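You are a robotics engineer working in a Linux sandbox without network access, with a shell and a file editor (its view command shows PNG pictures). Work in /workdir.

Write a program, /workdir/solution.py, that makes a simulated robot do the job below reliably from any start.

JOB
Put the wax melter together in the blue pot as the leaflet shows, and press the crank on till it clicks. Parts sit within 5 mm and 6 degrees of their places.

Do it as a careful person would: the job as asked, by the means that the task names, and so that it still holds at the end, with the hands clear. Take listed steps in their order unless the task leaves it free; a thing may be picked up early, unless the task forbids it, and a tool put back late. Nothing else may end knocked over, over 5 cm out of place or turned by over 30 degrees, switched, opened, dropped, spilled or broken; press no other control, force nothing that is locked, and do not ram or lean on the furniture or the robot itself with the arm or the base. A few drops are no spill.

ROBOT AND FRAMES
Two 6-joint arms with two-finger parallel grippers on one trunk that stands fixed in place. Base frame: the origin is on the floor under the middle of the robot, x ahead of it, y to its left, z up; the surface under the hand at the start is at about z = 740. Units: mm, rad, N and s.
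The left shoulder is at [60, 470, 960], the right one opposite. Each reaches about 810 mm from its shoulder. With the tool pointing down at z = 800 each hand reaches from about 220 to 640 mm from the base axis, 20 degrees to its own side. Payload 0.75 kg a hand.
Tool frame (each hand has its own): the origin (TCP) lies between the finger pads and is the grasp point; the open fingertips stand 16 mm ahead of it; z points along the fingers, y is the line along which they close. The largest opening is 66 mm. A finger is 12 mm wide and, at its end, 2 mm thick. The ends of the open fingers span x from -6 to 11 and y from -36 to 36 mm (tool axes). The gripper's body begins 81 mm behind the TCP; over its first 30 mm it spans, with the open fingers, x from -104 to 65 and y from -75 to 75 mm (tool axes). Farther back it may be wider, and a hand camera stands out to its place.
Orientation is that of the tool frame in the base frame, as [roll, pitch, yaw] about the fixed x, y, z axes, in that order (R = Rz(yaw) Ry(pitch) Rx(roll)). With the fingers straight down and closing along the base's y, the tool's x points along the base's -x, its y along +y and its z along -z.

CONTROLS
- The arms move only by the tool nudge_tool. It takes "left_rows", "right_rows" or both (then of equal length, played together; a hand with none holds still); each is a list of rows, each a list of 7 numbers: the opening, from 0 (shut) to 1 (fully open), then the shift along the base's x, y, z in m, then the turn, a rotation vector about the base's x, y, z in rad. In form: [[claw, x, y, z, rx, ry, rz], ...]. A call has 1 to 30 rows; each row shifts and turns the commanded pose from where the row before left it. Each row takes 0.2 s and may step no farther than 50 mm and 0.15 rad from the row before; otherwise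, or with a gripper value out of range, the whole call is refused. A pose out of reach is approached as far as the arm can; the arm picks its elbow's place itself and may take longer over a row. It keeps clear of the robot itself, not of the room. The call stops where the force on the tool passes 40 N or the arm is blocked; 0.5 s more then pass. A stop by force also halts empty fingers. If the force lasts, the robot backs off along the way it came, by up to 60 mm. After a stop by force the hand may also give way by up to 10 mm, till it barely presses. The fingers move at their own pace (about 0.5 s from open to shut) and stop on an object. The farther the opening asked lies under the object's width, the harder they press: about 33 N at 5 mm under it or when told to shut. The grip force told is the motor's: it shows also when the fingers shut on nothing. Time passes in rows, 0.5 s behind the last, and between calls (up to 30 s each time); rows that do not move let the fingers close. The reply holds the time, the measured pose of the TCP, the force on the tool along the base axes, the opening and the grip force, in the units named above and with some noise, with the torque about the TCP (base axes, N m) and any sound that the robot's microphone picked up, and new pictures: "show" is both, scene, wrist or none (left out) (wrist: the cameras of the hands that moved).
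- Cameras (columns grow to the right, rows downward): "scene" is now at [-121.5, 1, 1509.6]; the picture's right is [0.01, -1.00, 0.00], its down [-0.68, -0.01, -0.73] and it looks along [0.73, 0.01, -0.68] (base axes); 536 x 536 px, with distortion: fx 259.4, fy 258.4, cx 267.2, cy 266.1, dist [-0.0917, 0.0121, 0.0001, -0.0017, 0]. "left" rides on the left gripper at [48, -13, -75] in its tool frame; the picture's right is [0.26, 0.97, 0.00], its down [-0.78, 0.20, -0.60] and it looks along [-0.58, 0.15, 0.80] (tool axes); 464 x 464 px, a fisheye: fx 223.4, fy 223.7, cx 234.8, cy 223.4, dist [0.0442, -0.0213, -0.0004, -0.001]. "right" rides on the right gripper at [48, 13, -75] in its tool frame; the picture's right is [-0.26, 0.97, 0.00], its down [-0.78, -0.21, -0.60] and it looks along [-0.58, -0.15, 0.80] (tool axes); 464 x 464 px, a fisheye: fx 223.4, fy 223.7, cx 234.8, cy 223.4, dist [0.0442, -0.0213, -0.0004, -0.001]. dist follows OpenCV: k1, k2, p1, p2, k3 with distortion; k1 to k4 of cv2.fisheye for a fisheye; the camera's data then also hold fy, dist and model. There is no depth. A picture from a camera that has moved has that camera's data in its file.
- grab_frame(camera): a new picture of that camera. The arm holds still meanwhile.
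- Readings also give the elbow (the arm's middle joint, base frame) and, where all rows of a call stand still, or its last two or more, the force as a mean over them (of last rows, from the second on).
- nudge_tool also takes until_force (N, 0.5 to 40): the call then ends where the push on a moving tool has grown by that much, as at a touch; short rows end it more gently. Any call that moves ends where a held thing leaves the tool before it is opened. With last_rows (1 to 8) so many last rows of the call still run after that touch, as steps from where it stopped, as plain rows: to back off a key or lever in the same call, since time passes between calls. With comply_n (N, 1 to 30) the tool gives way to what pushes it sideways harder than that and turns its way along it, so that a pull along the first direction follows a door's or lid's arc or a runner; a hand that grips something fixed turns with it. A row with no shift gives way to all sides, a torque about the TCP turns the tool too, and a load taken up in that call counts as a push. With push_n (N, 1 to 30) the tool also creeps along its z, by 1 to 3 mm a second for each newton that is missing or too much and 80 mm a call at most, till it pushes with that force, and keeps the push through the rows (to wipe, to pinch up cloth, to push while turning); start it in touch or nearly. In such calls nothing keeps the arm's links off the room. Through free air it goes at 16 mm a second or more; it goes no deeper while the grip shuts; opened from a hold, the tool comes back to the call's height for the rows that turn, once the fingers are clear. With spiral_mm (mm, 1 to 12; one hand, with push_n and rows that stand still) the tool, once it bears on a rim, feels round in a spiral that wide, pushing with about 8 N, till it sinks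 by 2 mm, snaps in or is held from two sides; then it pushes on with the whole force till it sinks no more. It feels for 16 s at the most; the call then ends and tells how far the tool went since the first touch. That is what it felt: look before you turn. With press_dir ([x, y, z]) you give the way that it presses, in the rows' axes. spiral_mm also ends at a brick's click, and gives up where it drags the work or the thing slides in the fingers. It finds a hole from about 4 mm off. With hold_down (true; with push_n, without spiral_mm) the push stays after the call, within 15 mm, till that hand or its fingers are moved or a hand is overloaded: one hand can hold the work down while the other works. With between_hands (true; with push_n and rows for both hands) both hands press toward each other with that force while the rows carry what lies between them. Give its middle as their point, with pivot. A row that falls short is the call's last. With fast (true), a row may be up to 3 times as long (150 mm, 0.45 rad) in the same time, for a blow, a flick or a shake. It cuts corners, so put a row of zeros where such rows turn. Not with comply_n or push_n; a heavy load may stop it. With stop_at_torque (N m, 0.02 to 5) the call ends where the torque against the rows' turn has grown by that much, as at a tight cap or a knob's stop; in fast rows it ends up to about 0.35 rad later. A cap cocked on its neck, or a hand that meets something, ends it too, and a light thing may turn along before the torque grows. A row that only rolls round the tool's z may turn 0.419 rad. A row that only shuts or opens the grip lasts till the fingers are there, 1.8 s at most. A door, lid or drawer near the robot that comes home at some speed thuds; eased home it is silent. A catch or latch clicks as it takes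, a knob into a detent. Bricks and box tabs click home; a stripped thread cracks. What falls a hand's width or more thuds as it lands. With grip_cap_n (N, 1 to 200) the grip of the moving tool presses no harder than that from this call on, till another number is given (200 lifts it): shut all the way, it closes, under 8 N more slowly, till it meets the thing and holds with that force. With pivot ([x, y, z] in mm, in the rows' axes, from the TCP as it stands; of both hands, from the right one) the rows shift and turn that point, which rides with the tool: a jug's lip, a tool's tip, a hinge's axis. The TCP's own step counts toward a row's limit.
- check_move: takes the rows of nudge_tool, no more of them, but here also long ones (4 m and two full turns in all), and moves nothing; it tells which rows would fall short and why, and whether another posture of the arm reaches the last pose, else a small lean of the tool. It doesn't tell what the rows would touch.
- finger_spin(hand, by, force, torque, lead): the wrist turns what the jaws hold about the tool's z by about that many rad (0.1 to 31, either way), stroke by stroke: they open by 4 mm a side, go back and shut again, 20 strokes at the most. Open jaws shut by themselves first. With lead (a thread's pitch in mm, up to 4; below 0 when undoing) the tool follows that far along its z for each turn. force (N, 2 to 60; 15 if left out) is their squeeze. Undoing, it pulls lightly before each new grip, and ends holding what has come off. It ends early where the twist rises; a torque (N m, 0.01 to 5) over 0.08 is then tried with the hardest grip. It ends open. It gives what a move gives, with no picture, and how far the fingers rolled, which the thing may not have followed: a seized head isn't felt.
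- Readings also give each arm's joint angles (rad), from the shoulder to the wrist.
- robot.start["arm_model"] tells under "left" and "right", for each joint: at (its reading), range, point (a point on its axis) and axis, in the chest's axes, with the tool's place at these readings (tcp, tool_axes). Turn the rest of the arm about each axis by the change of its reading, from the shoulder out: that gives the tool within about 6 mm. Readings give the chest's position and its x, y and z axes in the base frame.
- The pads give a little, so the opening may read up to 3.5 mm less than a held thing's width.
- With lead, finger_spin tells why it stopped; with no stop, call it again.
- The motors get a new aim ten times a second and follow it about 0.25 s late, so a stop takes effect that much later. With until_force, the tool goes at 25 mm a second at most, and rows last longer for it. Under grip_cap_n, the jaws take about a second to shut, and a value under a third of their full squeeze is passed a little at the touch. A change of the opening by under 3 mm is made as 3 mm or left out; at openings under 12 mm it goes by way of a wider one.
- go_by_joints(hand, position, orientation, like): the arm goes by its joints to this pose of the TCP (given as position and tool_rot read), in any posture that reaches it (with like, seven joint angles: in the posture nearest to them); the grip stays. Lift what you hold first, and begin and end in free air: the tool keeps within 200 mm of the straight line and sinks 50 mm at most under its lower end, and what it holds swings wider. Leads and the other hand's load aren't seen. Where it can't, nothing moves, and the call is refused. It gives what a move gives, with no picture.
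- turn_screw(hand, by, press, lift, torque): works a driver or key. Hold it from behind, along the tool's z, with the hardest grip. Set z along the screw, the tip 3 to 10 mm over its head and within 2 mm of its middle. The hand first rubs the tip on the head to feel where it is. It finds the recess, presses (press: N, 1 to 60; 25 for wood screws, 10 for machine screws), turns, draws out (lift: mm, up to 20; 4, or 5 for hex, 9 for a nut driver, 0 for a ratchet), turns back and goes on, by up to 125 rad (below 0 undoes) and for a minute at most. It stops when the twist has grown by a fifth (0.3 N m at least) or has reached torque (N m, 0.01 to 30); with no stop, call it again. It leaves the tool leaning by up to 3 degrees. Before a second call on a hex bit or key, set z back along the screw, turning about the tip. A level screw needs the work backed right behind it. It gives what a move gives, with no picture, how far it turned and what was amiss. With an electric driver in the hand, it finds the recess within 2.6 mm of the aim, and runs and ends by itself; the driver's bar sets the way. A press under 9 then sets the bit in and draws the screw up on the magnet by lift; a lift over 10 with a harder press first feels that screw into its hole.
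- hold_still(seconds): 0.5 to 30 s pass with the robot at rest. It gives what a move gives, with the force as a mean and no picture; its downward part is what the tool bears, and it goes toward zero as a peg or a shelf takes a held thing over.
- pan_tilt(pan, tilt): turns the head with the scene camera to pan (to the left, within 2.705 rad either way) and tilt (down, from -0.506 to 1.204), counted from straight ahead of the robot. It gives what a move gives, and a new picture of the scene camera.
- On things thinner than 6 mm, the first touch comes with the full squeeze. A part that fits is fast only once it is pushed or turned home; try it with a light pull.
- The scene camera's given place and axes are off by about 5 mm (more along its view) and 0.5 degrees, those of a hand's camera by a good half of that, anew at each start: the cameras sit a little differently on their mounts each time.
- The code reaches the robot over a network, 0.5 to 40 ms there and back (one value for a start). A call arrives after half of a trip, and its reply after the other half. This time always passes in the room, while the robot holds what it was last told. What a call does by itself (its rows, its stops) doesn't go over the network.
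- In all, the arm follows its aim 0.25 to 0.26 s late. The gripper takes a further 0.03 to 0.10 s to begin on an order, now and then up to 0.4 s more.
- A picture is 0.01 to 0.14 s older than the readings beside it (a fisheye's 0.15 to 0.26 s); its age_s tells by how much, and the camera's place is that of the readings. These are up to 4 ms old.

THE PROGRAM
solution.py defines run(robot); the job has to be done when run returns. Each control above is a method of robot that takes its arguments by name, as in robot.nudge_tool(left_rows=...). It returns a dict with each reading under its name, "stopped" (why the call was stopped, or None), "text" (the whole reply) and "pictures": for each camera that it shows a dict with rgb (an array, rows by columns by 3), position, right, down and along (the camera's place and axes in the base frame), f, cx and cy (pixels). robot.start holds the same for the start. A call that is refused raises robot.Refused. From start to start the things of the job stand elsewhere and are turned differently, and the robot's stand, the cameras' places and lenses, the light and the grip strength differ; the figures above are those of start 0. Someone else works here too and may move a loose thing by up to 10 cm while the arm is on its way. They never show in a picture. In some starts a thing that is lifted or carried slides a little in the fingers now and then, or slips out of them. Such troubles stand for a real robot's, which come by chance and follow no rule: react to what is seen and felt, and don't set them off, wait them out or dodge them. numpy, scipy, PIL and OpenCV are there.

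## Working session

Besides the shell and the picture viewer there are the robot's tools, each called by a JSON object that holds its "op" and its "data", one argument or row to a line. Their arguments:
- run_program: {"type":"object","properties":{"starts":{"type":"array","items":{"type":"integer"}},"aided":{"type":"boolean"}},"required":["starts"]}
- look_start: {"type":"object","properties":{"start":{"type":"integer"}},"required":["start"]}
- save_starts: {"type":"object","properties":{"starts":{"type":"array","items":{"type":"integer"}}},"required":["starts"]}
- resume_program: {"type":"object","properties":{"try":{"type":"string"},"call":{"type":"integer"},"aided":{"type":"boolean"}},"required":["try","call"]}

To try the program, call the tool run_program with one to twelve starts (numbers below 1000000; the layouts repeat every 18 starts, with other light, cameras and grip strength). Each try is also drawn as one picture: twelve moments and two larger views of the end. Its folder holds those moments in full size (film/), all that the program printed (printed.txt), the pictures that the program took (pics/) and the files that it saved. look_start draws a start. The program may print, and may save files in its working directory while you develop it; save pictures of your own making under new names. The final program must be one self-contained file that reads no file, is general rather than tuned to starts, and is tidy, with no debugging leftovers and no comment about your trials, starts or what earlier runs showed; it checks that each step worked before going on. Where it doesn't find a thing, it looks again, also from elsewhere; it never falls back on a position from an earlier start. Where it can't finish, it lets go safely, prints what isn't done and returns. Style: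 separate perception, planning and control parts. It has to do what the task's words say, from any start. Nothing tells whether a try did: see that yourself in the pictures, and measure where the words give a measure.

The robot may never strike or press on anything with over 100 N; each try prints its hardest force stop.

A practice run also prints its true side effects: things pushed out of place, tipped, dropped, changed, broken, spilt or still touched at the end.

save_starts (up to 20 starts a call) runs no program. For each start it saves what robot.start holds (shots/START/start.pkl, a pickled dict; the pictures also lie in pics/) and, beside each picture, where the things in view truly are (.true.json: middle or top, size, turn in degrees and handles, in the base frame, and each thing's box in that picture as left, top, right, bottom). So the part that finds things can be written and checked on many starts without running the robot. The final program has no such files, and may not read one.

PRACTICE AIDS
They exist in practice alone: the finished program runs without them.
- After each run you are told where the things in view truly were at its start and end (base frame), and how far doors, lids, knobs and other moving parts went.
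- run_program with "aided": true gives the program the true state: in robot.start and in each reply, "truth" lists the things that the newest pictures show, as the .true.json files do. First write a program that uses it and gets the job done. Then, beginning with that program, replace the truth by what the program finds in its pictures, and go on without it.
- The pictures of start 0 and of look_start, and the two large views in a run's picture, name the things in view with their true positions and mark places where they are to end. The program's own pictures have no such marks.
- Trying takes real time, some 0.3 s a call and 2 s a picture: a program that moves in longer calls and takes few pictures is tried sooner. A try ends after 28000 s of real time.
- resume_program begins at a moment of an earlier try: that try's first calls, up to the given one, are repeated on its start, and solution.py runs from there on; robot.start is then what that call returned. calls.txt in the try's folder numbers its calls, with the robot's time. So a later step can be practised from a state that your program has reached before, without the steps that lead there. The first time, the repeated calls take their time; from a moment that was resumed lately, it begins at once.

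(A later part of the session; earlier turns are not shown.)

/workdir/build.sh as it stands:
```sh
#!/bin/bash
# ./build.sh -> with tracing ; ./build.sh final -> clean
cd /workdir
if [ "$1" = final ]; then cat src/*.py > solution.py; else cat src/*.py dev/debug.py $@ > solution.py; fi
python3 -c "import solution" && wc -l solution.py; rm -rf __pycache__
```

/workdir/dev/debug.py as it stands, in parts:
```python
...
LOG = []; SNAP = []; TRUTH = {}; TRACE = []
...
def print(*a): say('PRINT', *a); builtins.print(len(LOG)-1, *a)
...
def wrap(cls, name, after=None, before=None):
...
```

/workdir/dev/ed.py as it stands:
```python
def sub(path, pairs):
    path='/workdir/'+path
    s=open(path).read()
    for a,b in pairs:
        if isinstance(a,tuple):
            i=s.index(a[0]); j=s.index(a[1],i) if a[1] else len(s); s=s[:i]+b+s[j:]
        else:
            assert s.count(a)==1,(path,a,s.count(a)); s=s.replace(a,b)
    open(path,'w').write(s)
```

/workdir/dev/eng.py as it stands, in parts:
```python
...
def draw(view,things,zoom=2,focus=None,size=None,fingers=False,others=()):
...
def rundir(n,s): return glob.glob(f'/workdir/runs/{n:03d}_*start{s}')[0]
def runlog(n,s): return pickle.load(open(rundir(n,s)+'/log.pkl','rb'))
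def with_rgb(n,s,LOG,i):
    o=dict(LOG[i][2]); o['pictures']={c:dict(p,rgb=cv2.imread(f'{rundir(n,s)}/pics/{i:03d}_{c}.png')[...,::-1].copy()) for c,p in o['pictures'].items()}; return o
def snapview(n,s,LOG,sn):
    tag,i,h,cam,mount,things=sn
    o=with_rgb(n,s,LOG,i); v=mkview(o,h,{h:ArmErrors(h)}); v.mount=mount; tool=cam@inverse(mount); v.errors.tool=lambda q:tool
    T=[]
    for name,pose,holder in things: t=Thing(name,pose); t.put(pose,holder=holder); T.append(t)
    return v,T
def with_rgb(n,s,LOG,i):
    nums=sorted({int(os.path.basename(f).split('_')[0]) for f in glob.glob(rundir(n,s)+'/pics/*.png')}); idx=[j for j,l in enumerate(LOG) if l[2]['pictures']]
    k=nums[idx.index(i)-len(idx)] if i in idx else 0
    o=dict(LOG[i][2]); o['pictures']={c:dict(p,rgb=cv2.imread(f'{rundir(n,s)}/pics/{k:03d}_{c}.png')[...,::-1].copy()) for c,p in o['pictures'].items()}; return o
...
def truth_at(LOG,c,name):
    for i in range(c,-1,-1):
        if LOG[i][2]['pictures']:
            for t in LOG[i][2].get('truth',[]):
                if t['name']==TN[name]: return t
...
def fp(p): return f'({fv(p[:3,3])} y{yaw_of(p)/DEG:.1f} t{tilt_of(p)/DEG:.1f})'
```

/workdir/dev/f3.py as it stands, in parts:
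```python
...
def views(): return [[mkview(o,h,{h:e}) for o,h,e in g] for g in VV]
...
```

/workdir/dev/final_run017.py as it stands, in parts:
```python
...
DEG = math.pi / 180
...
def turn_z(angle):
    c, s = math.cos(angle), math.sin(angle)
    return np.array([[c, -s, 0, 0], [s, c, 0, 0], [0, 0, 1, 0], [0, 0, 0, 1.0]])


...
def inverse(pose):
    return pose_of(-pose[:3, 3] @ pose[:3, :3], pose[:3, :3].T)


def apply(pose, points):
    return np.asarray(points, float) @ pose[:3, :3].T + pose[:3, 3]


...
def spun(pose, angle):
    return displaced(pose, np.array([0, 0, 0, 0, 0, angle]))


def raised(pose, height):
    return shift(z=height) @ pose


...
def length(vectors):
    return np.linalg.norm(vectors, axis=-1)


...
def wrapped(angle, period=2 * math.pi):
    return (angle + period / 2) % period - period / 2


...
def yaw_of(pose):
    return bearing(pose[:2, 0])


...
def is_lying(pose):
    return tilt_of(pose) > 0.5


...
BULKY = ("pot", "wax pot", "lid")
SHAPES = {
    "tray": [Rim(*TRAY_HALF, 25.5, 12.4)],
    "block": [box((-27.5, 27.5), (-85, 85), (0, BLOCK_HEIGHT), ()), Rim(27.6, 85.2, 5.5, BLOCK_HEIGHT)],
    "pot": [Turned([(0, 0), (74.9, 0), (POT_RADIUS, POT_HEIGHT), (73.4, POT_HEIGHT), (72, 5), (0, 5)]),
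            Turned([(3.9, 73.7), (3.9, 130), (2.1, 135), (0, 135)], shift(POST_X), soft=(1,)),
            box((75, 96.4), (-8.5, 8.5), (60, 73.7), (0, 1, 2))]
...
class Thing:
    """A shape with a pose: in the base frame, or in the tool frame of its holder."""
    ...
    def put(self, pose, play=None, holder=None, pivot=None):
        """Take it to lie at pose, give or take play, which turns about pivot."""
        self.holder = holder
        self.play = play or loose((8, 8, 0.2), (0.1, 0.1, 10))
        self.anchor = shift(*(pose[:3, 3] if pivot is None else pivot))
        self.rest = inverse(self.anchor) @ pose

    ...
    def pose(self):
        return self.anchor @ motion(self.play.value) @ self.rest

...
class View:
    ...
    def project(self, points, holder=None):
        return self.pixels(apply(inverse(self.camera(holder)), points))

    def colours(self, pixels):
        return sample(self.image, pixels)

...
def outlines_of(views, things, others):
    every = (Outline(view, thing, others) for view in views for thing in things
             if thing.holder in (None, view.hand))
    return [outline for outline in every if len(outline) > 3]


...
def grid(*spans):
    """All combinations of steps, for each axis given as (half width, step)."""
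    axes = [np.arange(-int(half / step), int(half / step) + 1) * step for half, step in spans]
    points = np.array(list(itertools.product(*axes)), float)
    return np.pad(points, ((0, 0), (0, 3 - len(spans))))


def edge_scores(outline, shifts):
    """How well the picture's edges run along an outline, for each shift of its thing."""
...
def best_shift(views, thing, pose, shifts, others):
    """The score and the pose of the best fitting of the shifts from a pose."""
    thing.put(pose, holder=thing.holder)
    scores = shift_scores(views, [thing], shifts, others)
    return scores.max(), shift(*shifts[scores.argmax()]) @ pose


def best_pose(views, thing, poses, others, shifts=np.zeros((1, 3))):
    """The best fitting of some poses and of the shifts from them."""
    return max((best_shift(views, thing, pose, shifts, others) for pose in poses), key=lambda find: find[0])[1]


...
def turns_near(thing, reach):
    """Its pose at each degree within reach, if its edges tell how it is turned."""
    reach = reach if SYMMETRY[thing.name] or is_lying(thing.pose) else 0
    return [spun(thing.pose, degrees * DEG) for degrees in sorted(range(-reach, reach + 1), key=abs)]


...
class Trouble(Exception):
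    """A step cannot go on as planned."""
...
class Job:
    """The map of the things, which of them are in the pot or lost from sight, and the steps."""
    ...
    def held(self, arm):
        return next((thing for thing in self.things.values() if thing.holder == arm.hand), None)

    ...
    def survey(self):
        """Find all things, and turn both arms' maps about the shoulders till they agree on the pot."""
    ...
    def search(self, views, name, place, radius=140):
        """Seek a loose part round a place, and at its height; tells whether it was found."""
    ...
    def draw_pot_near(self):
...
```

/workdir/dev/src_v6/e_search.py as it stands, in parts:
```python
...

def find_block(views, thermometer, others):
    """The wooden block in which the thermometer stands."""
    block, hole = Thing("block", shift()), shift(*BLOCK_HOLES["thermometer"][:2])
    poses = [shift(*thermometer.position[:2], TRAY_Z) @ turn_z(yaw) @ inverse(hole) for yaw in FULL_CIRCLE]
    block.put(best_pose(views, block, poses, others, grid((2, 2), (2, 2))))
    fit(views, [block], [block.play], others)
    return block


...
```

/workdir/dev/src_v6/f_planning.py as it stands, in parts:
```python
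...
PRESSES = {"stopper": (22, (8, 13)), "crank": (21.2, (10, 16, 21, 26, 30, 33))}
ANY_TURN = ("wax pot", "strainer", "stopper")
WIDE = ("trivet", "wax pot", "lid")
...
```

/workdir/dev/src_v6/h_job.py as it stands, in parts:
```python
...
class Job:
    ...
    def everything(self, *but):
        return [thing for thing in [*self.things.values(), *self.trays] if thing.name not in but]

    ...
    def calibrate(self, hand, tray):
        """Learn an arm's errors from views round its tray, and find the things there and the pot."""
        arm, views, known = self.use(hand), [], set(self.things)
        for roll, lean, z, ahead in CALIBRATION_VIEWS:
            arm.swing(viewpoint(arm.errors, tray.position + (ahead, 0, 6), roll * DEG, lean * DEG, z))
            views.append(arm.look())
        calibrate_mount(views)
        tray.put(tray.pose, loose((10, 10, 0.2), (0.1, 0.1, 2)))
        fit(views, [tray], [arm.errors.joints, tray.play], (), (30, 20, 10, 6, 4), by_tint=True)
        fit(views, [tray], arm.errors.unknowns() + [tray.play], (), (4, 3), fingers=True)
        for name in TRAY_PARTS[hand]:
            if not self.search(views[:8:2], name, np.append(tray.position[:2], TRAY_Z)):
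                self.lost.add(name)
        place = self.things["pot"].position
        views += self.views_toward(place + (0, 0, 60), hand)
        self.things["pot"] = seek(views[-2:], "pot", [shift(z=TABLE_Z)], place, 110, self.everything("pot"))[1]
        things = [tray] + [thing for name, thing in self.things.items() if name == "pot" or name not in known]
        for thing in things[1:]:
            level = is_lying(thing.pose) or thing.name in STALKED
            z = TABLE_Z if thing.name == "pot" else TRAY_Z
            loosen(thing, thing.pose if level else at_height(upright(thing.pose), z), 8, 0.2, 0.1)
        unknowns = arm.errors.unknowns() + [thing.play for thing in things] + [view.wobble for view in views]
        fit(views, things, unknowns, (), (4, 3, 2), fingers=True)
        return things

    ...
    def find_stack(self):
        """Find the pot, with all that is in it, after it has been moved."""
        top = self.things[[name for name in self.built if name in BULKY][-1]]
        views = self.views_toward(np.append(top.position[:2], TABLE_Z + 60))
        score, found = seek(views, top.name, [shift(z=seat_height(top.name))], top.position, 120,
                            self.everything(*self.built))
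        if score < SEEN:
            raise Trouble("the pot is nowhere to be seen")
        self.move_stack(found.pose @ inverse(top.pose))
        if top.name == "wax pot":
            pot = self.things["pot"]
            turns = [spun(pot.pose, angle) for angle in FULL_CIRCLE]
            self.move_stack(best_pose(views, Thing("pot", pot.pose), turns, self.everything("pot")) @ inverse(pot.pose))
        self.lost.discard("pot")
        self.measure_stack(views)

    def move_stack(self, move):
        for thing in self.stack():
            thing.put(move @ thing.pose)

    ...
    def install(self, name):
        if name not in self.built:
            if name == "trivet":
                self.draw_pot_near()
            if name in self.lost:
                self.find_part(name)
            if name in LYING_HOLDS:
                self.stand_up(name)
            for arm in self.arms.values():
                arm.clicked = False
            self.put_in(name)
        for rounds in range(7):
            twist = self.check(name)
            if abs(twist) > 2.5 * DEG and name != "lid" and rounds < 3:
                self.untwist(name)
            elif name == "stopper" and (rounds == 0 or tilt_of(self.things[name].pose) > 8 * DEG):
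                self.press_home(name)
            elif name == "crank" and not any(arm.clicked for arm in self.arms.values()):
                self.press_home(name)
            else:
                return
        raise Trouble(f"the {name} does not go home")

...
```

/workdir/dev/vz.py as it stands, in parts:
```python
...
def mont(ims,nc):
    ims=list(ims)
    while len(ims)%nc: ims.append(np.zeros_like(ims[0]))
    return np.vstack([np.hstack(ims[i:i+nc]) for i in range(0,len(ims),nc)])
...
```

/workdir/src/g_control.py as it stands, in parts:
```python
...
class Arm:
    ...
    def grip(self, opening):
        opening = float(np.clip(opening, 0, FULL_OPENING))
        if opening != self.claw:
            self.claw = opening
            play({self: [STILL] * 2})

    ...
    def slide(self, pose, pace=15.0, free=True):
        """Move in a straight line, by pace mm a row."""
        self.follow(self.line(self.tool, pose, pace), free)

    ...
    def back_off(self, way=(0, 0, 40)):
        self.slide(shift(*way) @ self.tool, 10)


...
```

View /workdir/m0.png

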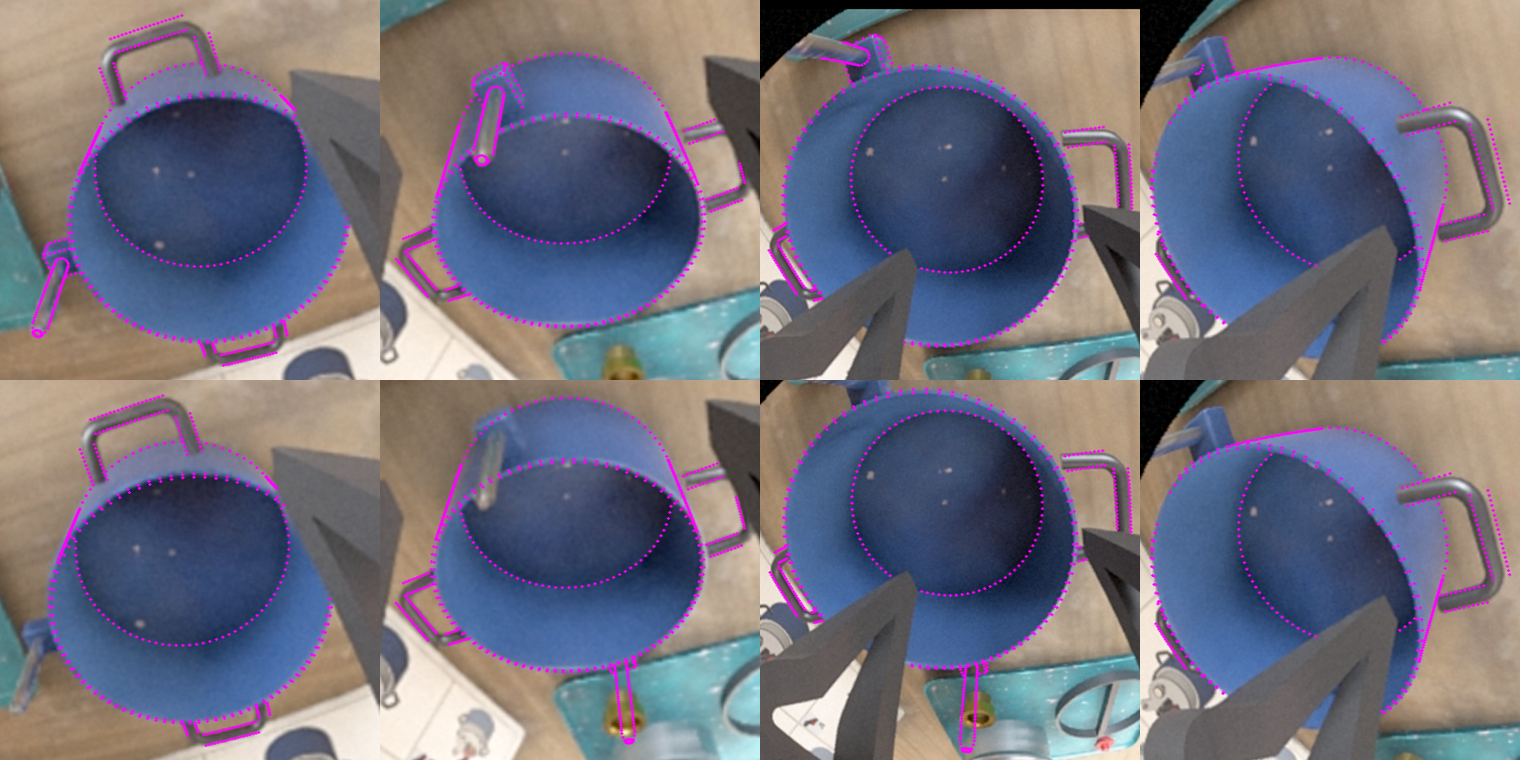

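```bash
cd /workdir/dev && nproc && sed -n 38,44p eng.py && cat > replay.py <<'E'
import eng
from eng import *
G=eng.__dict__
class Done(Exception): pass
class Replay:
    class Refused(Exception): pass
    def __init__(s,n,st,upto=9999):
        s.n,s.st,s.upto=n,st,upto; s.LOG,_=runlog(n,st); s.i=0; s.start=with_rgb(n,st,s.LOG,0)
    def __getattr__(s,name):
        def f(**k):
            s.i+=1
            if s.i>min(s.upto,len(s.LOG)-1): raise Done('end')
            nm,kk,o=s.LOG[s.i]
            if nm!=name or kk.get('show')!=k.get('show'): raise Done(f'diverged at {s.i}')
            return with_rgb(s.n,s.st,s.LOG,s.i) if o['pictures'] else o
        return f
    def truth(s,name): return truth_at(s.LOG,s.i,name)
def hook(owner,name,after):
    old=G[name] if owner is None else getattr(owner,name)
    def new(*a,**k):
        r=old(*a,**k); after(r,*a,**k); return r
    if owner is None: G[name]=new
    else: setattr(owner,name,new)
E
cat > t23.py <<'E'
from replay import *
n,s=int(sys.argv[1]),sys.argv[2]
R=Replay(n,s,100); J=Job(R); OUT=[]
def ev(views,pot,pose,others,shifts):
    post=Thing('post',pose,SHAPES['pot'][1:3])
    return [(edge_scores(o,shifts).max(),o.weight.sum()) for o in outlines_of(views,[post],[pot,*others])]
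def aft(r,views,name,postures,centre,radius,others=()):
    if name!='pot': return
    pot=r[1]; ty=(R.truth('pot')['yaw']+90)*DEG
    poses=sorted([pot.pose,spun(pot.pose,math.pi)],key=lambda p:abs(wrapped(yaw_of(p)-ty)))
    sh=grid((2,1),(2,1))
    OUT.append(' vs '.join(','.join(f'{a:.2f}*{b:.0f}' for a,b in ev(views,pot,p,others,sh)) for p in poses))
hook(None,'seek',aft)
try: J.survey(); J.draw_pot_near()
except (Done,Trouble) as e: OUT.append(str(e))
print(n,s,' | '.join(OUT))
E
ls -d ../runs/01[89]* | sed 's/.*runs\/0//; s/_start/ /' > recent.txt; OMP_NUM_THREADS=1 OPENBLAS_NUM_THREADS=1 xargs -P 4 -L1 python3 t23.py < recent.txt
```

```text
2
    return v,T
def with_rgb(n,s,LOG,i):
    nums=sorted({int(os.path.basename(f).split('_')[0]) for f in glob.glob(rundir(n,s)+'/pics/*.png')}); idx=[j for j,l in enumerate(LOG) if l[2]['pictures']]
    k=nums[idx.index(i)-len(idx)] if i in idx else 0
    o=dict(LOG[i][2]); o['pictures']={c:dict(p,rgb=cv2.imread(f'{rundir(n,s)}/pics/{k:03d}_{c}.png')[...,::-1].copy()) for c,p in o['pictures'].items()}; return o
def groups(n,s,tags=None):
    LOG,SNAP=runlog(n,s); out=[]; last=None
18 78 0.32*25 vs -0.05*26 | 0.46*70,0.44*78 vs -0.20*47 | 0.63*50 vs -0.02*67,0.16*79 | 0.57*54,0.55*47 vs 0.36*6,0.02*71
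18 76 0.23*21 vs -0.06*30 | 0.50*47,0.44*56 vs -0.00*75,0.21*75 | 0.41*51,0.34*48 vs -0.07*65 | the pot is no longer where it was
18 66 0.41*18 vs 0.08*25 | 0.56*51,0.55*9 vs -0.18*62 | 0.63*48,0.44*50 vs 0.05*77,0.22*79 | 0.47*61,0.51*58 vs -0.03*70,0.19*81
18 77 0.43*30 vs 0.00*20 | 0.55*79,0.44*75 vs -0.20*48,0.11*39 | 0.46*69,0.66*77 vs 0.13*47,0.50*13 | 0.43*58,0.74*70 vs -0.12*57,0.19*32
18 79 0.23*21 vs -0.13*30 | 0.49*53,0.36*64 vs 0.00*67,0.01*75 | 0.50*51 vs -0.04*72,-0.03*73 | the pot is no longer where it was
18 80 0.30*21 vs -0.08*32 | 0.53*43,0.31*5 vs -0.08*66 | 0.57*50,0.43*59 vs -0.03*71,0.00*75 | 0.54*60,0.38*66 vs -0.03*59,0.19*68
18 81 0.16*29 vs -0.07*29 | 0.44*47 vs -0.03*69,0.04*79 | 0.42*66,0.49*77 vs 0.10*50 | 0.67*77 vs 0.09*69,0.13*49
18 84 0.46*22 vs -0.01*30 | 0.65*50,0.35*12 vs -0.21*64 | 0.63*48,0.41*52 vs 0.03*78,0.17*80 | 0.57*63,0.51*57 vs 0.03*67,0.03*82
19 82 0.31*26 vs -0.36*20 | 0.43*41,0.34*29 vs -0.08*62,0.01*81 | 0.57*71,0.58*80 vs -0.10*58,-0.14*51 | 0.59*69,0.52*42 vs -0.03*64,-0.03*58
19 83 0.35*31 vs -0.39*21 | 0.62*67 vs -0.14*47,0.05*34 | 0.58*79,0.47*80 vs -0.19*46,-0.04*51 | 0.59*74,0.51*81 vs -0.01*59,-0.12*56
19 85 0.19*21 vs -0.05*31 | 0.58*47,0.44*60 vs -0.01*77,0.05*74 | 0.45*51,0.43*65 vs 0.00*69,0.05*72 | 0.53*59,0.39*60 vs -0.00*57,0.05*65
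19 86 0.41*34 vs -0.35*23 | 0.56*70,0.70*70 vs -0.14*50,0.08*33 | 0.65*64,0.71*75 vs -0.14*55,0.09*63 | 0.62*58,0.60*67 vs -0.10*60,0.01*70
19 87 0.12*18 vs -0.11*26 | 0.38*51,0.30*26 vs -0.04*60,-0.00*72 | 0.43*53,0.46*61 vs -0.14*63,0.02*71 | the pot is no longer where it was
19 88 0.30*21 vs -0.09*31 | 0.66*47,0.51*27 vs 0.02*68 | 0.42*61,0.41*61 vs 0.04*69,0.20*61 | 0.48*56,0.58*46 vs 0.04*59,0.12*71
19 89 0.24*22 vs -0.05*30 | 0.41*51,0.47*70 vs -0.04*66 | 0.44*58,0.32*59 vs 0.11*66,0.07*80 | 0.46*57,0.50*29 vs -0.01*60,0.02*74
19 90 0.10*25 vs -0.02*27 | 0.50*48 vs 0.04*70,-0.04*76 | 0.47*65,0.54*58 vs -0.06*48 | 0.50*64,0.54*80 vs -0.72*5,0.36*49
19 91 0.28*24 vs 0.17*31 | 0.48*55,0.55*55 vs 0.12*75,0.10*81 | 0.37*53,0.56*36 vs 0.13*73,-0.17*63 | 0.58*60,0.58*58 vs -0.01*50,0.13*58
19 93 0.47*30 vs -0.44*20 | 0.55*73,0.71*61 vs -0.26*50,-0.02*59 | 0.53*35,0.60*67 vs -0.22*54,0.05*63 | 0.46*60,0.59*62 vs -0.04*60,-0.11*27
19 92 0.09*28 vs -0.09*28 | 0.45*46 vs -0.01*70,0.01*81 | 0.38*67,0.51*79 vs -0.14*49 | 0.67*70 vs 0.10*68,-0.01*47
19 94 0.35*23 vs -0.12*33 | 0.56*48,0.45*57 vs -0.01*78,0.07*83 | 0.40*51,0.39*64 vs -0.07*67 | 0.36*56,0.43*34 vs -0.03*63,0.04*63
```

```bash
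cd /workdir/dev && sed -n 44,52p eng.py; cat > t24.py <<'E'
from eng import *
import re
ims=[]
for n,s in ((19,92),(18,78),(12,54),(12,42)):
    LOG,SNAP=runlog(n,s)
    c=int(next(l for l in open(rundir(n,s)+'/trace.txt') if 'CHECK stirrer' in l).split()[0])
    sn=[x for x in SNAP if x[0]=='track' and c-4<=x[1]<=c]
    VT=[snapview(n,s,LOG,x) for x in sn]; V=[v for v,_ in VT]; T=VT[0][1]; st=next(t for t in T if t.name=='stirrer')
    for v in V: ims+=[draw(v,[st],focus=st,size=380,others=T)]
    p0=st.pose; print(n,s,fp(p0),truth_at(LOG,c,'stirrer')['yaw']+90,[round(best_shift(V,st,spun(p0,d*DEG),grid((1,.5),(1,.5)),T)[0]/1.3-.3,2) for d in range(-6,7)])
cv2.imwrite('../m0.png',mont(ims,4))
E
python3 t24.py | sed 's/np.float64//g'
```

```text
    LOG,SNAP=runlog(n,s); out=[]; last=None
    for sn in SNAP:
        if tags and sn[0] not in tags: last=None; continue
        same=last is not None and last[0]==sn[0] and last[1]<sn[1] and len(last[5])==len(sn[5]) and all(np.allclose(a[1],b[1]) for a,b in zip(last[5],sn[5]))
        if same: out[-1].append(sn)
        else: out.append([sn])
        last=sn
    return LOG,out
def group_views(n,s,LOG,g):
19 92 (332.1,-9.3,765.3 y90.7 t1.3) 94.0 [(0.37), (0.39), (0.4), (0.41), (0.43), (0.46), (0.46), (0.46), (0.46), (0.44), (0.44), (0.44), (0.42)]
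18 78 (333.5,-7.0,765.8 y91.0 t0.9) 88.0 [(0.48), (0.49), (0.49), (0.51), (0.5), (0.53), (0.52), (0.49), (0.47), (0.44), (0.41), (0.39), (0.38)]
12 54 (337.6,-11.5,767.1 y102.0 t1.0) 105.0 [(0.45), (0.47), (0.48), (0.5), (0.52), (0.53), (0.53), (0.53), (0.55), (0.53), (0.51), (0.51), (0.5)]
12 42 (338.6,-9.6,766.1 y83.4 t0.8) 86.0 [(0.44), (0.45), (0.48), (0.5), (0.51), (0.52), (0.53), (0.52), (0.52), (0.5), (0.5), (0.5), (0.49)]
```

View /workdir/m0.png

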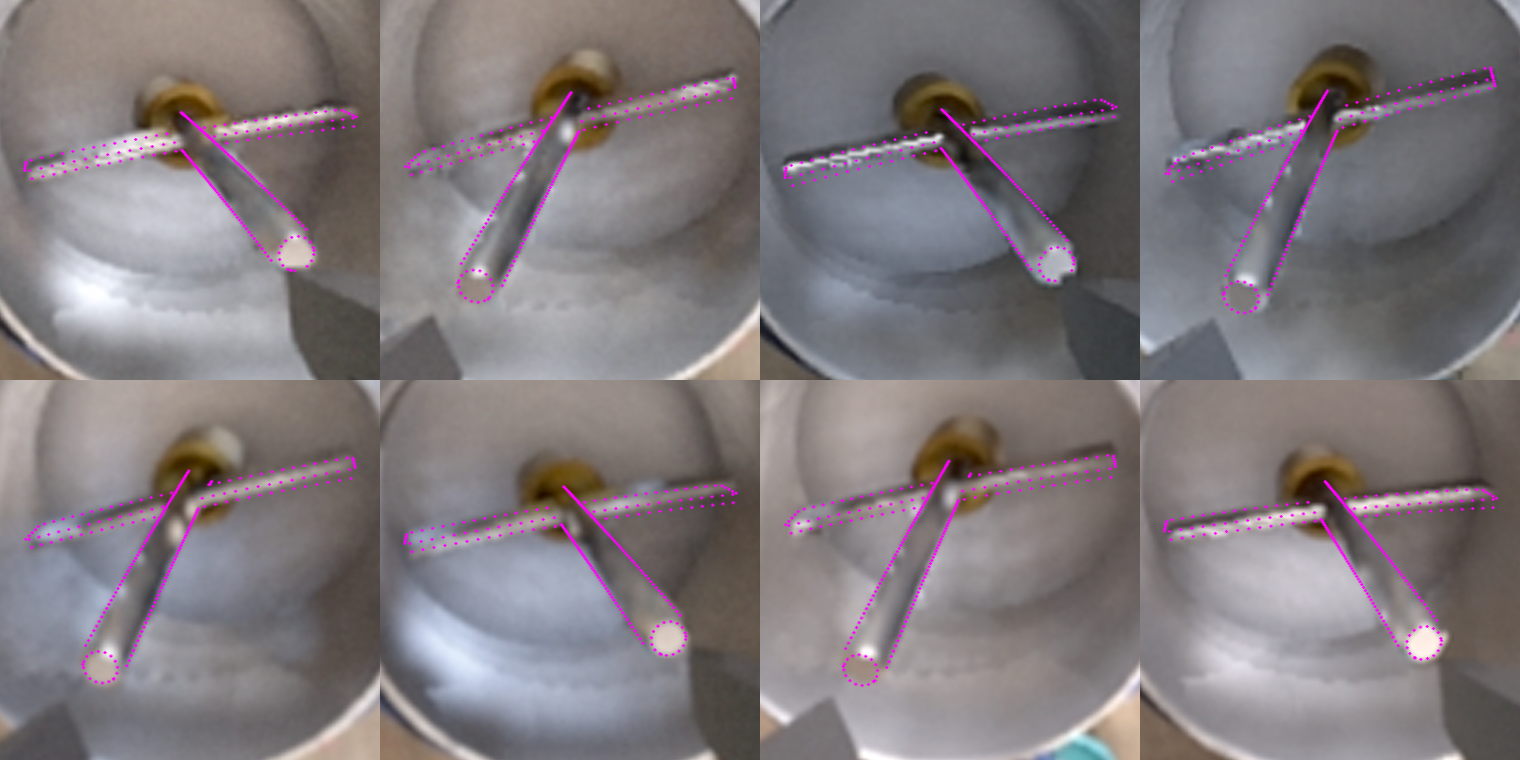

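```bash
cd /workdir/dev && cat > t25.py <<'E'
from eng import *
import re
def paddles(views,st,both,y0=8,y1=45):
    pts=np.dstack([*np.meshgrid(np.arange(-7,7.1,0.5),np.r_[-y1:-y0,y0+1:y1+1]*1.0)]); pts=np.dstack([pts,np.full(pts.shape[:2],45.)])
    def sharp(a):
        tot=0
        for v in views:
            g=np.diff(v.colours(v.project(apply(st.pose@turn_z(a),pts))),axis=1)
            if both>1: g=g/np.sqrt(length(g)+0.01)[...,None]
            tot+=(g.mean(0)**2).sum() if both else (g.reshape(2,-1,*g.shape[1:]).mean(1)**2).sum()
        return tot
    return max(np.arange(-8,8.1,.25)*DEG,key=sharp)
R=[]
for d in sorted(glob.glob('/workdir/runs/01[12589]_*')):
    n,s=int(d.split('/')[-1][:3]),d.split('start')[1]
    LOG,SNAP=runlog(n,s)
    for c in [int(l.split()[0]) for l in open(d+'/trace.txt') if 'CHECK stirrer' in l]:
        sn=[x for x in SNAP if x[0]=='track' and c-4<=x[1]<=c]
        VT=[snapview(n,s,LOG,x) for x in sn]; V=[v for v,_ in VT]; T={t.name:t for t in VT[0][1]}; st=T['stirrer']
        tr=wrapped(truth_at(LOG,c,'stirrer')['yaw']-truth_at(LOG,c,'pot')['yaw'],180); e=wrapped((yaw_of(st.pose)-yaw_of(T['pot'].pose))/DEG,180)-tr
        R.append([e]+[e+paddles(V,st,b,y0)/DEG for b in (0,1,2) for y0 in (8,14)])
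R=np.array(R); print(len(R)); print(R.mean(0),R.std(0),abs(R).max(0),sep='\n'); print(R[abs(R).max(1)>1.8])
E
python3 t25.py
```

```text
56
[-0.37 -0.55 -0.41  0.03  0.09  0.04  0.1 ]
[1.12 2.13 2.04 1.18 1.8  1.19 1.4 ]
[3.94 9.26 9.26 4.31 9.26 4.31 4.52]
[[-2.54 -0.04 -0.04  0.21  0.21  0.21  0.21]
 [-2.5   0.25  0.    0.25  0.25  0.25  0.25]
 [-2.52  0.48  0.48 -0.02 -0.02 -0.02 -0.02]
 [-1.14 -3.14 -3.14 -1.64 -1.39 -1.64 -1.64]
 [-0.88 -1.88 -2.13 -1.13 -1.13 -1.13 -1.13]
 [ 0.81  1.06  1.06  1.56  1.56  1.81  1.81]
 [ 0.45  0.7   0.95  3.7   3.7   3.45  3.45]
 [-2.67  0.08 -0.17 -0.17  0.08 -0.17 -0.17]
 [ 0.48  0.73  1.73 -2.27 -2.52 -2.27 -2.52]
 [-0.86 -2.86 -2.36 -0.61 -0.61 -0.61 -0.61]
 [-1.12 -2.37 -2.62 -0.37 -0.12 -0.37 -0.37]
 [-1.26 -9.26 -9.26 -3.26 -9.26 -3.51 -4.51]
 [-3.94 -0.94 -0.94 -0.69 -0.69 -0.69 -0.69]
 [ 0.31  2.31  2.31  4.31  4.31  4.31  4.31]
 [-0.01  1.49  2.99  0.24  0.24  0.24  0.24]
 [ 0.39  2.64  2.89  1.64  1.64  1.64  1.64]
 [ 1.04  1.04  1.54  3.04  3.29  3.04  3.29]
 [-0.38 -8.38 -8.38 -0.38 -0.13 -0.13 -0.13]
 [ 3.13  0.13  0.13 -0.12 -0.12 -0.12 -0.12]
 [-0.4  -1.9  -1.4  -0.15 -0.15 -0.15 -0.15]
 [-1.06 -6.56 -2.31 -1.06 -1.06 -1.06 -1.06]
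 [-0.16 -2.16 -1.41 -0.16 -0.16 -0.16 -0.16]
 [-0.43 -0.93  0.32 -0.43  3.07 -0.43 -0.43]
 [-2.68 -0.68 -0.68 -0.43 -0.43 -0.68 -0.68]
 [ 0.27  0.52  1.52 -0.23  4.27 -0.23  4.52]]
```

```bash
cd /workdir/dev && python3 - <<'E'
from ed import sub
sub('src/e_search.py',[('''def find_block(''','''def turn_to_post(views, pot, others):
    """Give the pot's pose half a turn if its post shows on the other side."""
    def evidence(pose):
        outlines = outlines_of(views, [Thing("post", pose, pot.solids[1:3])], [pot, *others])
        return sum((edge_scores(o, grid((2, 1), (2, 1))).max() - 0.2) * o.weight.sum() for o in outlines)

    pot.put(max((pot.pose, pot.pose @ turn_z(math.pi)), key=evidence))


def find_block(''')])
sub('src/f_planning.py',[('''ANY_TURN = (''','''# By how many degrees a part may look turned in its seat before it is set right.
SLACK = {"trivet": 3, "stirrer": 2.5, "thermometer": 3, "crank": 4.5}
ANY_TURN = (''')])
sub('src/h_job.py',[('''place, 110, self.everything("pot"))[1]
''','''place, 110, self.everything("pot"))[1]
        turn_to_post(views[-2:], self.things["pot"], self.everything())
'''),('''@ inverse(pot.pose))
        self.lost.discard("pot")
''','''@ inverse(pot.pose))
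        if top.name != "lid":
            turn_to_post(views, pot, self.everything())
        self.lost.discard("pot")
'''),('''        top = self.things[[name for name in self.built if name in BULKY][-1]]
''','''        pot, top = self.things["pot"], self.things[[name for name in self.built if name in BULKY][-1]]
'''),('''            pot = self.things["pot"]
            turns = ''','''            turns = '''),
('''abs(twist) > 2.5 * DEG and name != "lid" and rounds < 3''','''abs(twist) > SLACK.get(name, 180) * DEG and rounds < 3''')])
E
cat > t26.py <<'E'
from replay import *
n,s=int(sys.argv[1]),sys.argv[2]
R=Replay(n,s,100); J=Job(R); OUT=[]
hook(None,'turn_to_post',lambda r,v,pot,o: OUT.append(f"{wrapped(yaw_of(pot.pose)/DEG-R.truth('pot')['yaw']-90,360):.1f}"))
try: J.survey(); J.draw_pot_near()
except (Done,Trouble) as e: OUT.append(str(e))
print(n,s,' | '.join(OUT))
E
printf "19 92\n19 90\n19 82\n13 2\n" | xargs -P 2 -L1 python3 t26.py
```

```text
19 92 -1.4 | 1.5 | diverged at 50
19 90 1.7 | -0.6 | 0.4
19 82 -0.5 | 0.2 | -0.7
13 2 -1.2 | 1.0 | diverged at 50
```

```bash
cd /workdir && grep "^463 " runs/011_start26/trace.txt | cut -c1-140; grep "^528 " runs/016_start60/trace.txt | cut -c1-140; cd dev; cat > t27.py <<'E'
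from eng import *
ims=[]
for n,s,c in ((11,26,463),(16,60,528)):
    LOG,SNAP=runlog(n,s)
    sn=[x for x in SNAP if x[0]=='stack' and c-5<=x[1]<=c]
    VT=[snapview(n,s,LOG,x) for x in sn]; V=[v for v,_ in VT]; T=VT[0][1]; D={t.name:t for t in T}
    for v in V: ims+=[draw(v,[D['pot'],D['lid'],D['crank']],focus=D['pot'],size=380,others=T)]
cv2.imwrite('../m0.png',mont(ims,4))
E
python3 t27.py
```

```text
463   seek lid 0.55 (551.7,-82.3,848.4 y-21.5 t0.1) T[550.2,-79.4,848 y-8 t0]
463   see pot 0.45 (552.1,-82.5,740.5 y-21.9 t0.5) T[549.1,-79.3,740 y-9 t0]
463   see wax pot 0.54 (552.6,-83.5,760.5 y-112.5 t0.5) T[550.0,-80.0,760 y-94 t0]
463   see lid 0.66 (551.6,-82.4,848.5 y-21.4 t0.5) T[550.2,-79.4,848 y-8 t0]
463   see crank 0.49 (550.7,-82.0,896.4 y-24.4 t0.5) T[548.5,-79.0,895 y-11 t1]
528   seek lid 0.49 (514.0,-24.7,848.8 y50.4 t0.3) T[508.7,-31.1,848 y64 t0]
528   see pot 0.46 (515.3,-22.9,741.3 y51.8 t0.3) T[509.2,-29.9,740 y64 t0]
528   see wax pot 0.61 (514.7,-23.6,761.3 y-37.7 t0.3) T[509.0,-31.0,760 y-23 t0]
528   see lid 0.62 (514.1,-24.7,849.3 y51.9 t0.3) T[508.7,-31.1,848 y64 t0]
528   see crank 0.45 (513.4,-26.2,897.3 y52.0 t0.3) T[508.4,-32.6,895 y64 t1]
```

View /workdir/m0.png

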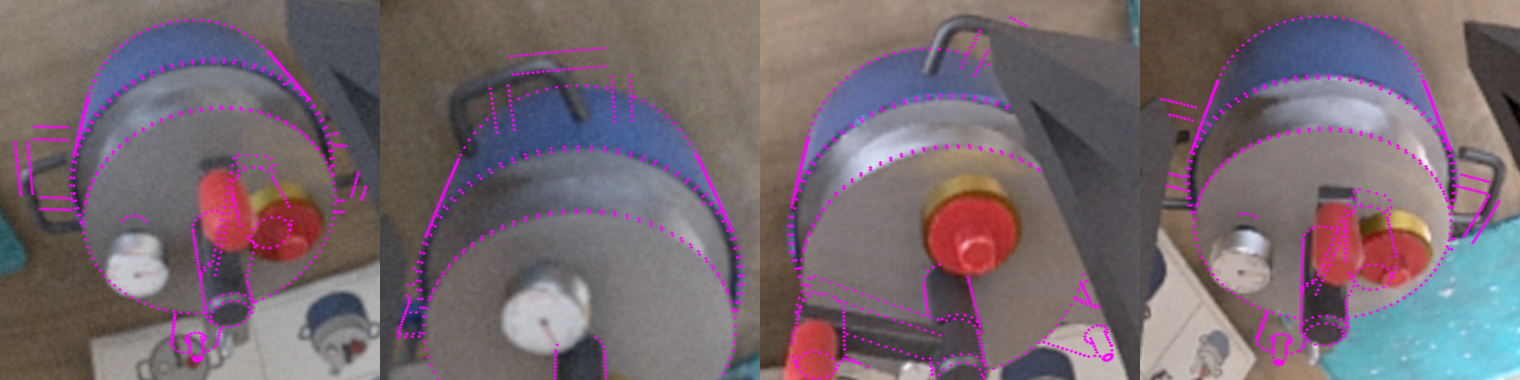

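```bash
cd /workdir/dev && cat > t28.py <<'E'
from eng import *
import re
R=[]
for d in sorted(glob.glob('/workdir/runs/01[125689]_*')):
    n,s=int(d.split('/')[-1][:3]),d.split('start')[1]
    LOG,SNAP=runlog(n,s)
    for c in [int(l.split()[0]) for l in open(d+'/trace.txt') if re.search(r'seek lid.*,84\d\.\d y',l)]:
        sn=[x for x in SNAP if x[0]=='stack' and c-6<=x[1]<=c]
        VT=[snapview(n,s,LOG,x) for x in sn]; V=[v for v,_ in VT]; T={t.name:t for t in VT[0][1]}; pot=T.pop('pot')
        tr=truth_at(LOG,c,'pot')['yaw']+90; t0=time.time()
        ps=[pot.pose]+[best_pose(V,Thing('pot',pot.pose),turns_near(pot,30),list(T.values()),sh) for sh in (np.zeros((1,3)),grid((2,1),(2,1)))]
        R.append([wrapped(yaw_of(p)/DEG-tr,360) for p in ps]+[time.time()-t0])
R=np.array(R); print(len(R)); print(R.mean(0),R.std(0),abs(R).max(0),sep='\n'); print(R[abs(R[:,:3]).max(1)>3])
E
python3 t28.py
```

```text
50
[-0.69 -0.25 -0.31  2.11]
[2.63 0.87 0.95 0.12]
[12.94  2.59  2.71  2.36]
[[-12.94  -0.94  -1.94   1.97]
 [-12.16   0.84   0.84   2.1 ]
 [  5.58   0.58   0.58   2.05]]
```

```bash
cd /workdir/dev && python3 - <<'E'
from ed import sub
sub('src/h_job.py',[(('''        if top.name == "wax pot":
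''','''        if top.name != "lid":'''),'''        turns = turns_near(pot, 30 if top.name == "lid" else 90)
        self.move_stack(best_pose(views, Thing("pot", pot.pose), turns, self.everything("pot")) @ inverse(pot.pose))
''')])
E
grep -n "def find_stack" -A18 ../src/h_job.py; cat > t29.py <<'E'
from eng import *
for n,s in ((18,66),(18,80),(12,50),(11,39),(11,41),(10,29),(13,9),(9,5)):
    LOG,_=runlog(n,s)
    for i,(nm,k,o) in enumerate(LOG):
        if 'left the tool' in (o.get('stopped') or ''):
            h='left' if 'left_rows' in k else 'right'; g=max(j for j in range(i) if LOG[j][1].get(h+'_rows',[[0]])[0][0]>0)+1
            print(n,s,i,'grip z',LOG[g][2][h+'_position'][2],'t',LOG[g][2]['clock'],'| before',LOG[i-1][2][h+'_position'][2],LOG[i-1][2]['clock'],'| after',o[h+'_position'][2],o['clock'],'w',o[h+'_gripper_width'],'rows',[round(r[3]*1000) for r in k[h+'_rows']])
E
python3 t29.py
```

```text
184:    def find_stack(self):
185-        """Find the pot, with all that is in it, after it has been moved."""
186-        pot, top = self.things["pot"], self.things[[name for name in self.built if name in BULKY][-1]]
187-        views = self.views_toward(np.append(top.position[:2], TABLE_Z + 60))
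188-        score, found = seek(views, top.name, [shift(z=seat_height(top.name))], top.position, 120,
189-                            self.everything(*self.built))
190-        if score < SEEN:
191-            raise Trouble("the pot is nowhere to be seen")
192-        self.move_stack(found.pose @ inverse(top.pose))
193-        turns = turns_near(pot, 30 if top.name == "lid" else 90)
194-        self.move_stack(best_pose(views, Thing("pot", pot.pose), turns, self.everything("pot")) @ inverse(pot.pose))
195-        if top.name != "lid":
196-            turn_to_post(views, pot, self.everything())
197-        self.lost.discard("pot")
198-        self.measure_stack(views)
199-
200-    def move_stack(self, move):
201-        for thing in self.stack():
202-            thing.put(move @ thing.pose)
18 66 212 grip z 787.7 t 373.9 | before 821.5 375.6 | after 904.8 377.6 w 0.0 rows [16, 18, 18, 18, 18, 18, 18, 18, 0]
18 80 86 grip z 761.7 t 198.7 | before 796.1 200.5 | after 884.1 202.4 w 0.0 rows [18, 19, 19, 19, 19, 19, 0]
18 80 353 grip z 825.6 t 591.6 | before 825.6 591.6 | after 857.7 593.5 w 0.0 rows [17, 7, 7, 7, 7, 0]
12 50 324 grip z 824.4 t 531.6 | before 824.4 531.6 | after 855.9 533.5 w 0.0 rows [13, 7, 7, 7, 7, 0]
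11 39 127 grip z 835.9 t 256.2 | before 835.9 256.2 | after 873.0 258.3 w 0.0 rows [24, 7, 7, 7, 7, 0]
11 41 201 grip z 789.6 t 365.8 | before 789.6 365.8 | after 824.1 367.9 w 0.0 rows [20, 8, 7, 7, 7, 0]
10 29 251 grip z 784.1 t 430.3 | before 784.1 430.3 | after 817.2 432.3 w 0.0 rows [25, 8, 7, 7, 7, 0]
13 9 84 grip z 823.9 t 150.5 | before 823.9 150.5 | after 858.0 152.4 w 0.0 rows [17, 7, 7, 7, 7, 0]
9 5 149 grip z 838.6 t 285.7 | before 838.6 285.7 | after 875.6 287.8 w 0.0 rows [18, 7, 7, 7, 7, 0]
```

```bash
cd /workdir && cat > dev/probe3.py <<'E'


# ---- practice: let the stalked things go on purpose, to exercise the recovery
CASE = {}
def _init(s, r, robot):
    rng = np.random.RandomState(int(abs(robot.start['pictures']['scene']['rgb'].astype(int).sum())) % 100000)
    CASE.update(stirrer=rng.uniform(0, 30), thermometer=rng.uniform(0, 30)); print(CASE)
wrap(Job, '__init__', _init)
TRIES = 4
_travel = Job.travel
def travel(s, arm, pose):
    t = s.held(arm)
    how = CASE.pop(t.name, None) if t and not is_lying(s.taken_from) else None
    if not how: return _travel(s, arm, pose)
    arm.slide(raised(arm.tool, how), 20)
    arm.grip(arm.opening + 5); arm.back_off((0, 0, 20)); arm.grip(0)
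    raise Trouble(f'INJECTED {t.name}')
Job.travel = travel
E
./build.sh dev/probe3.py
```

```text
2115 solution.py
```

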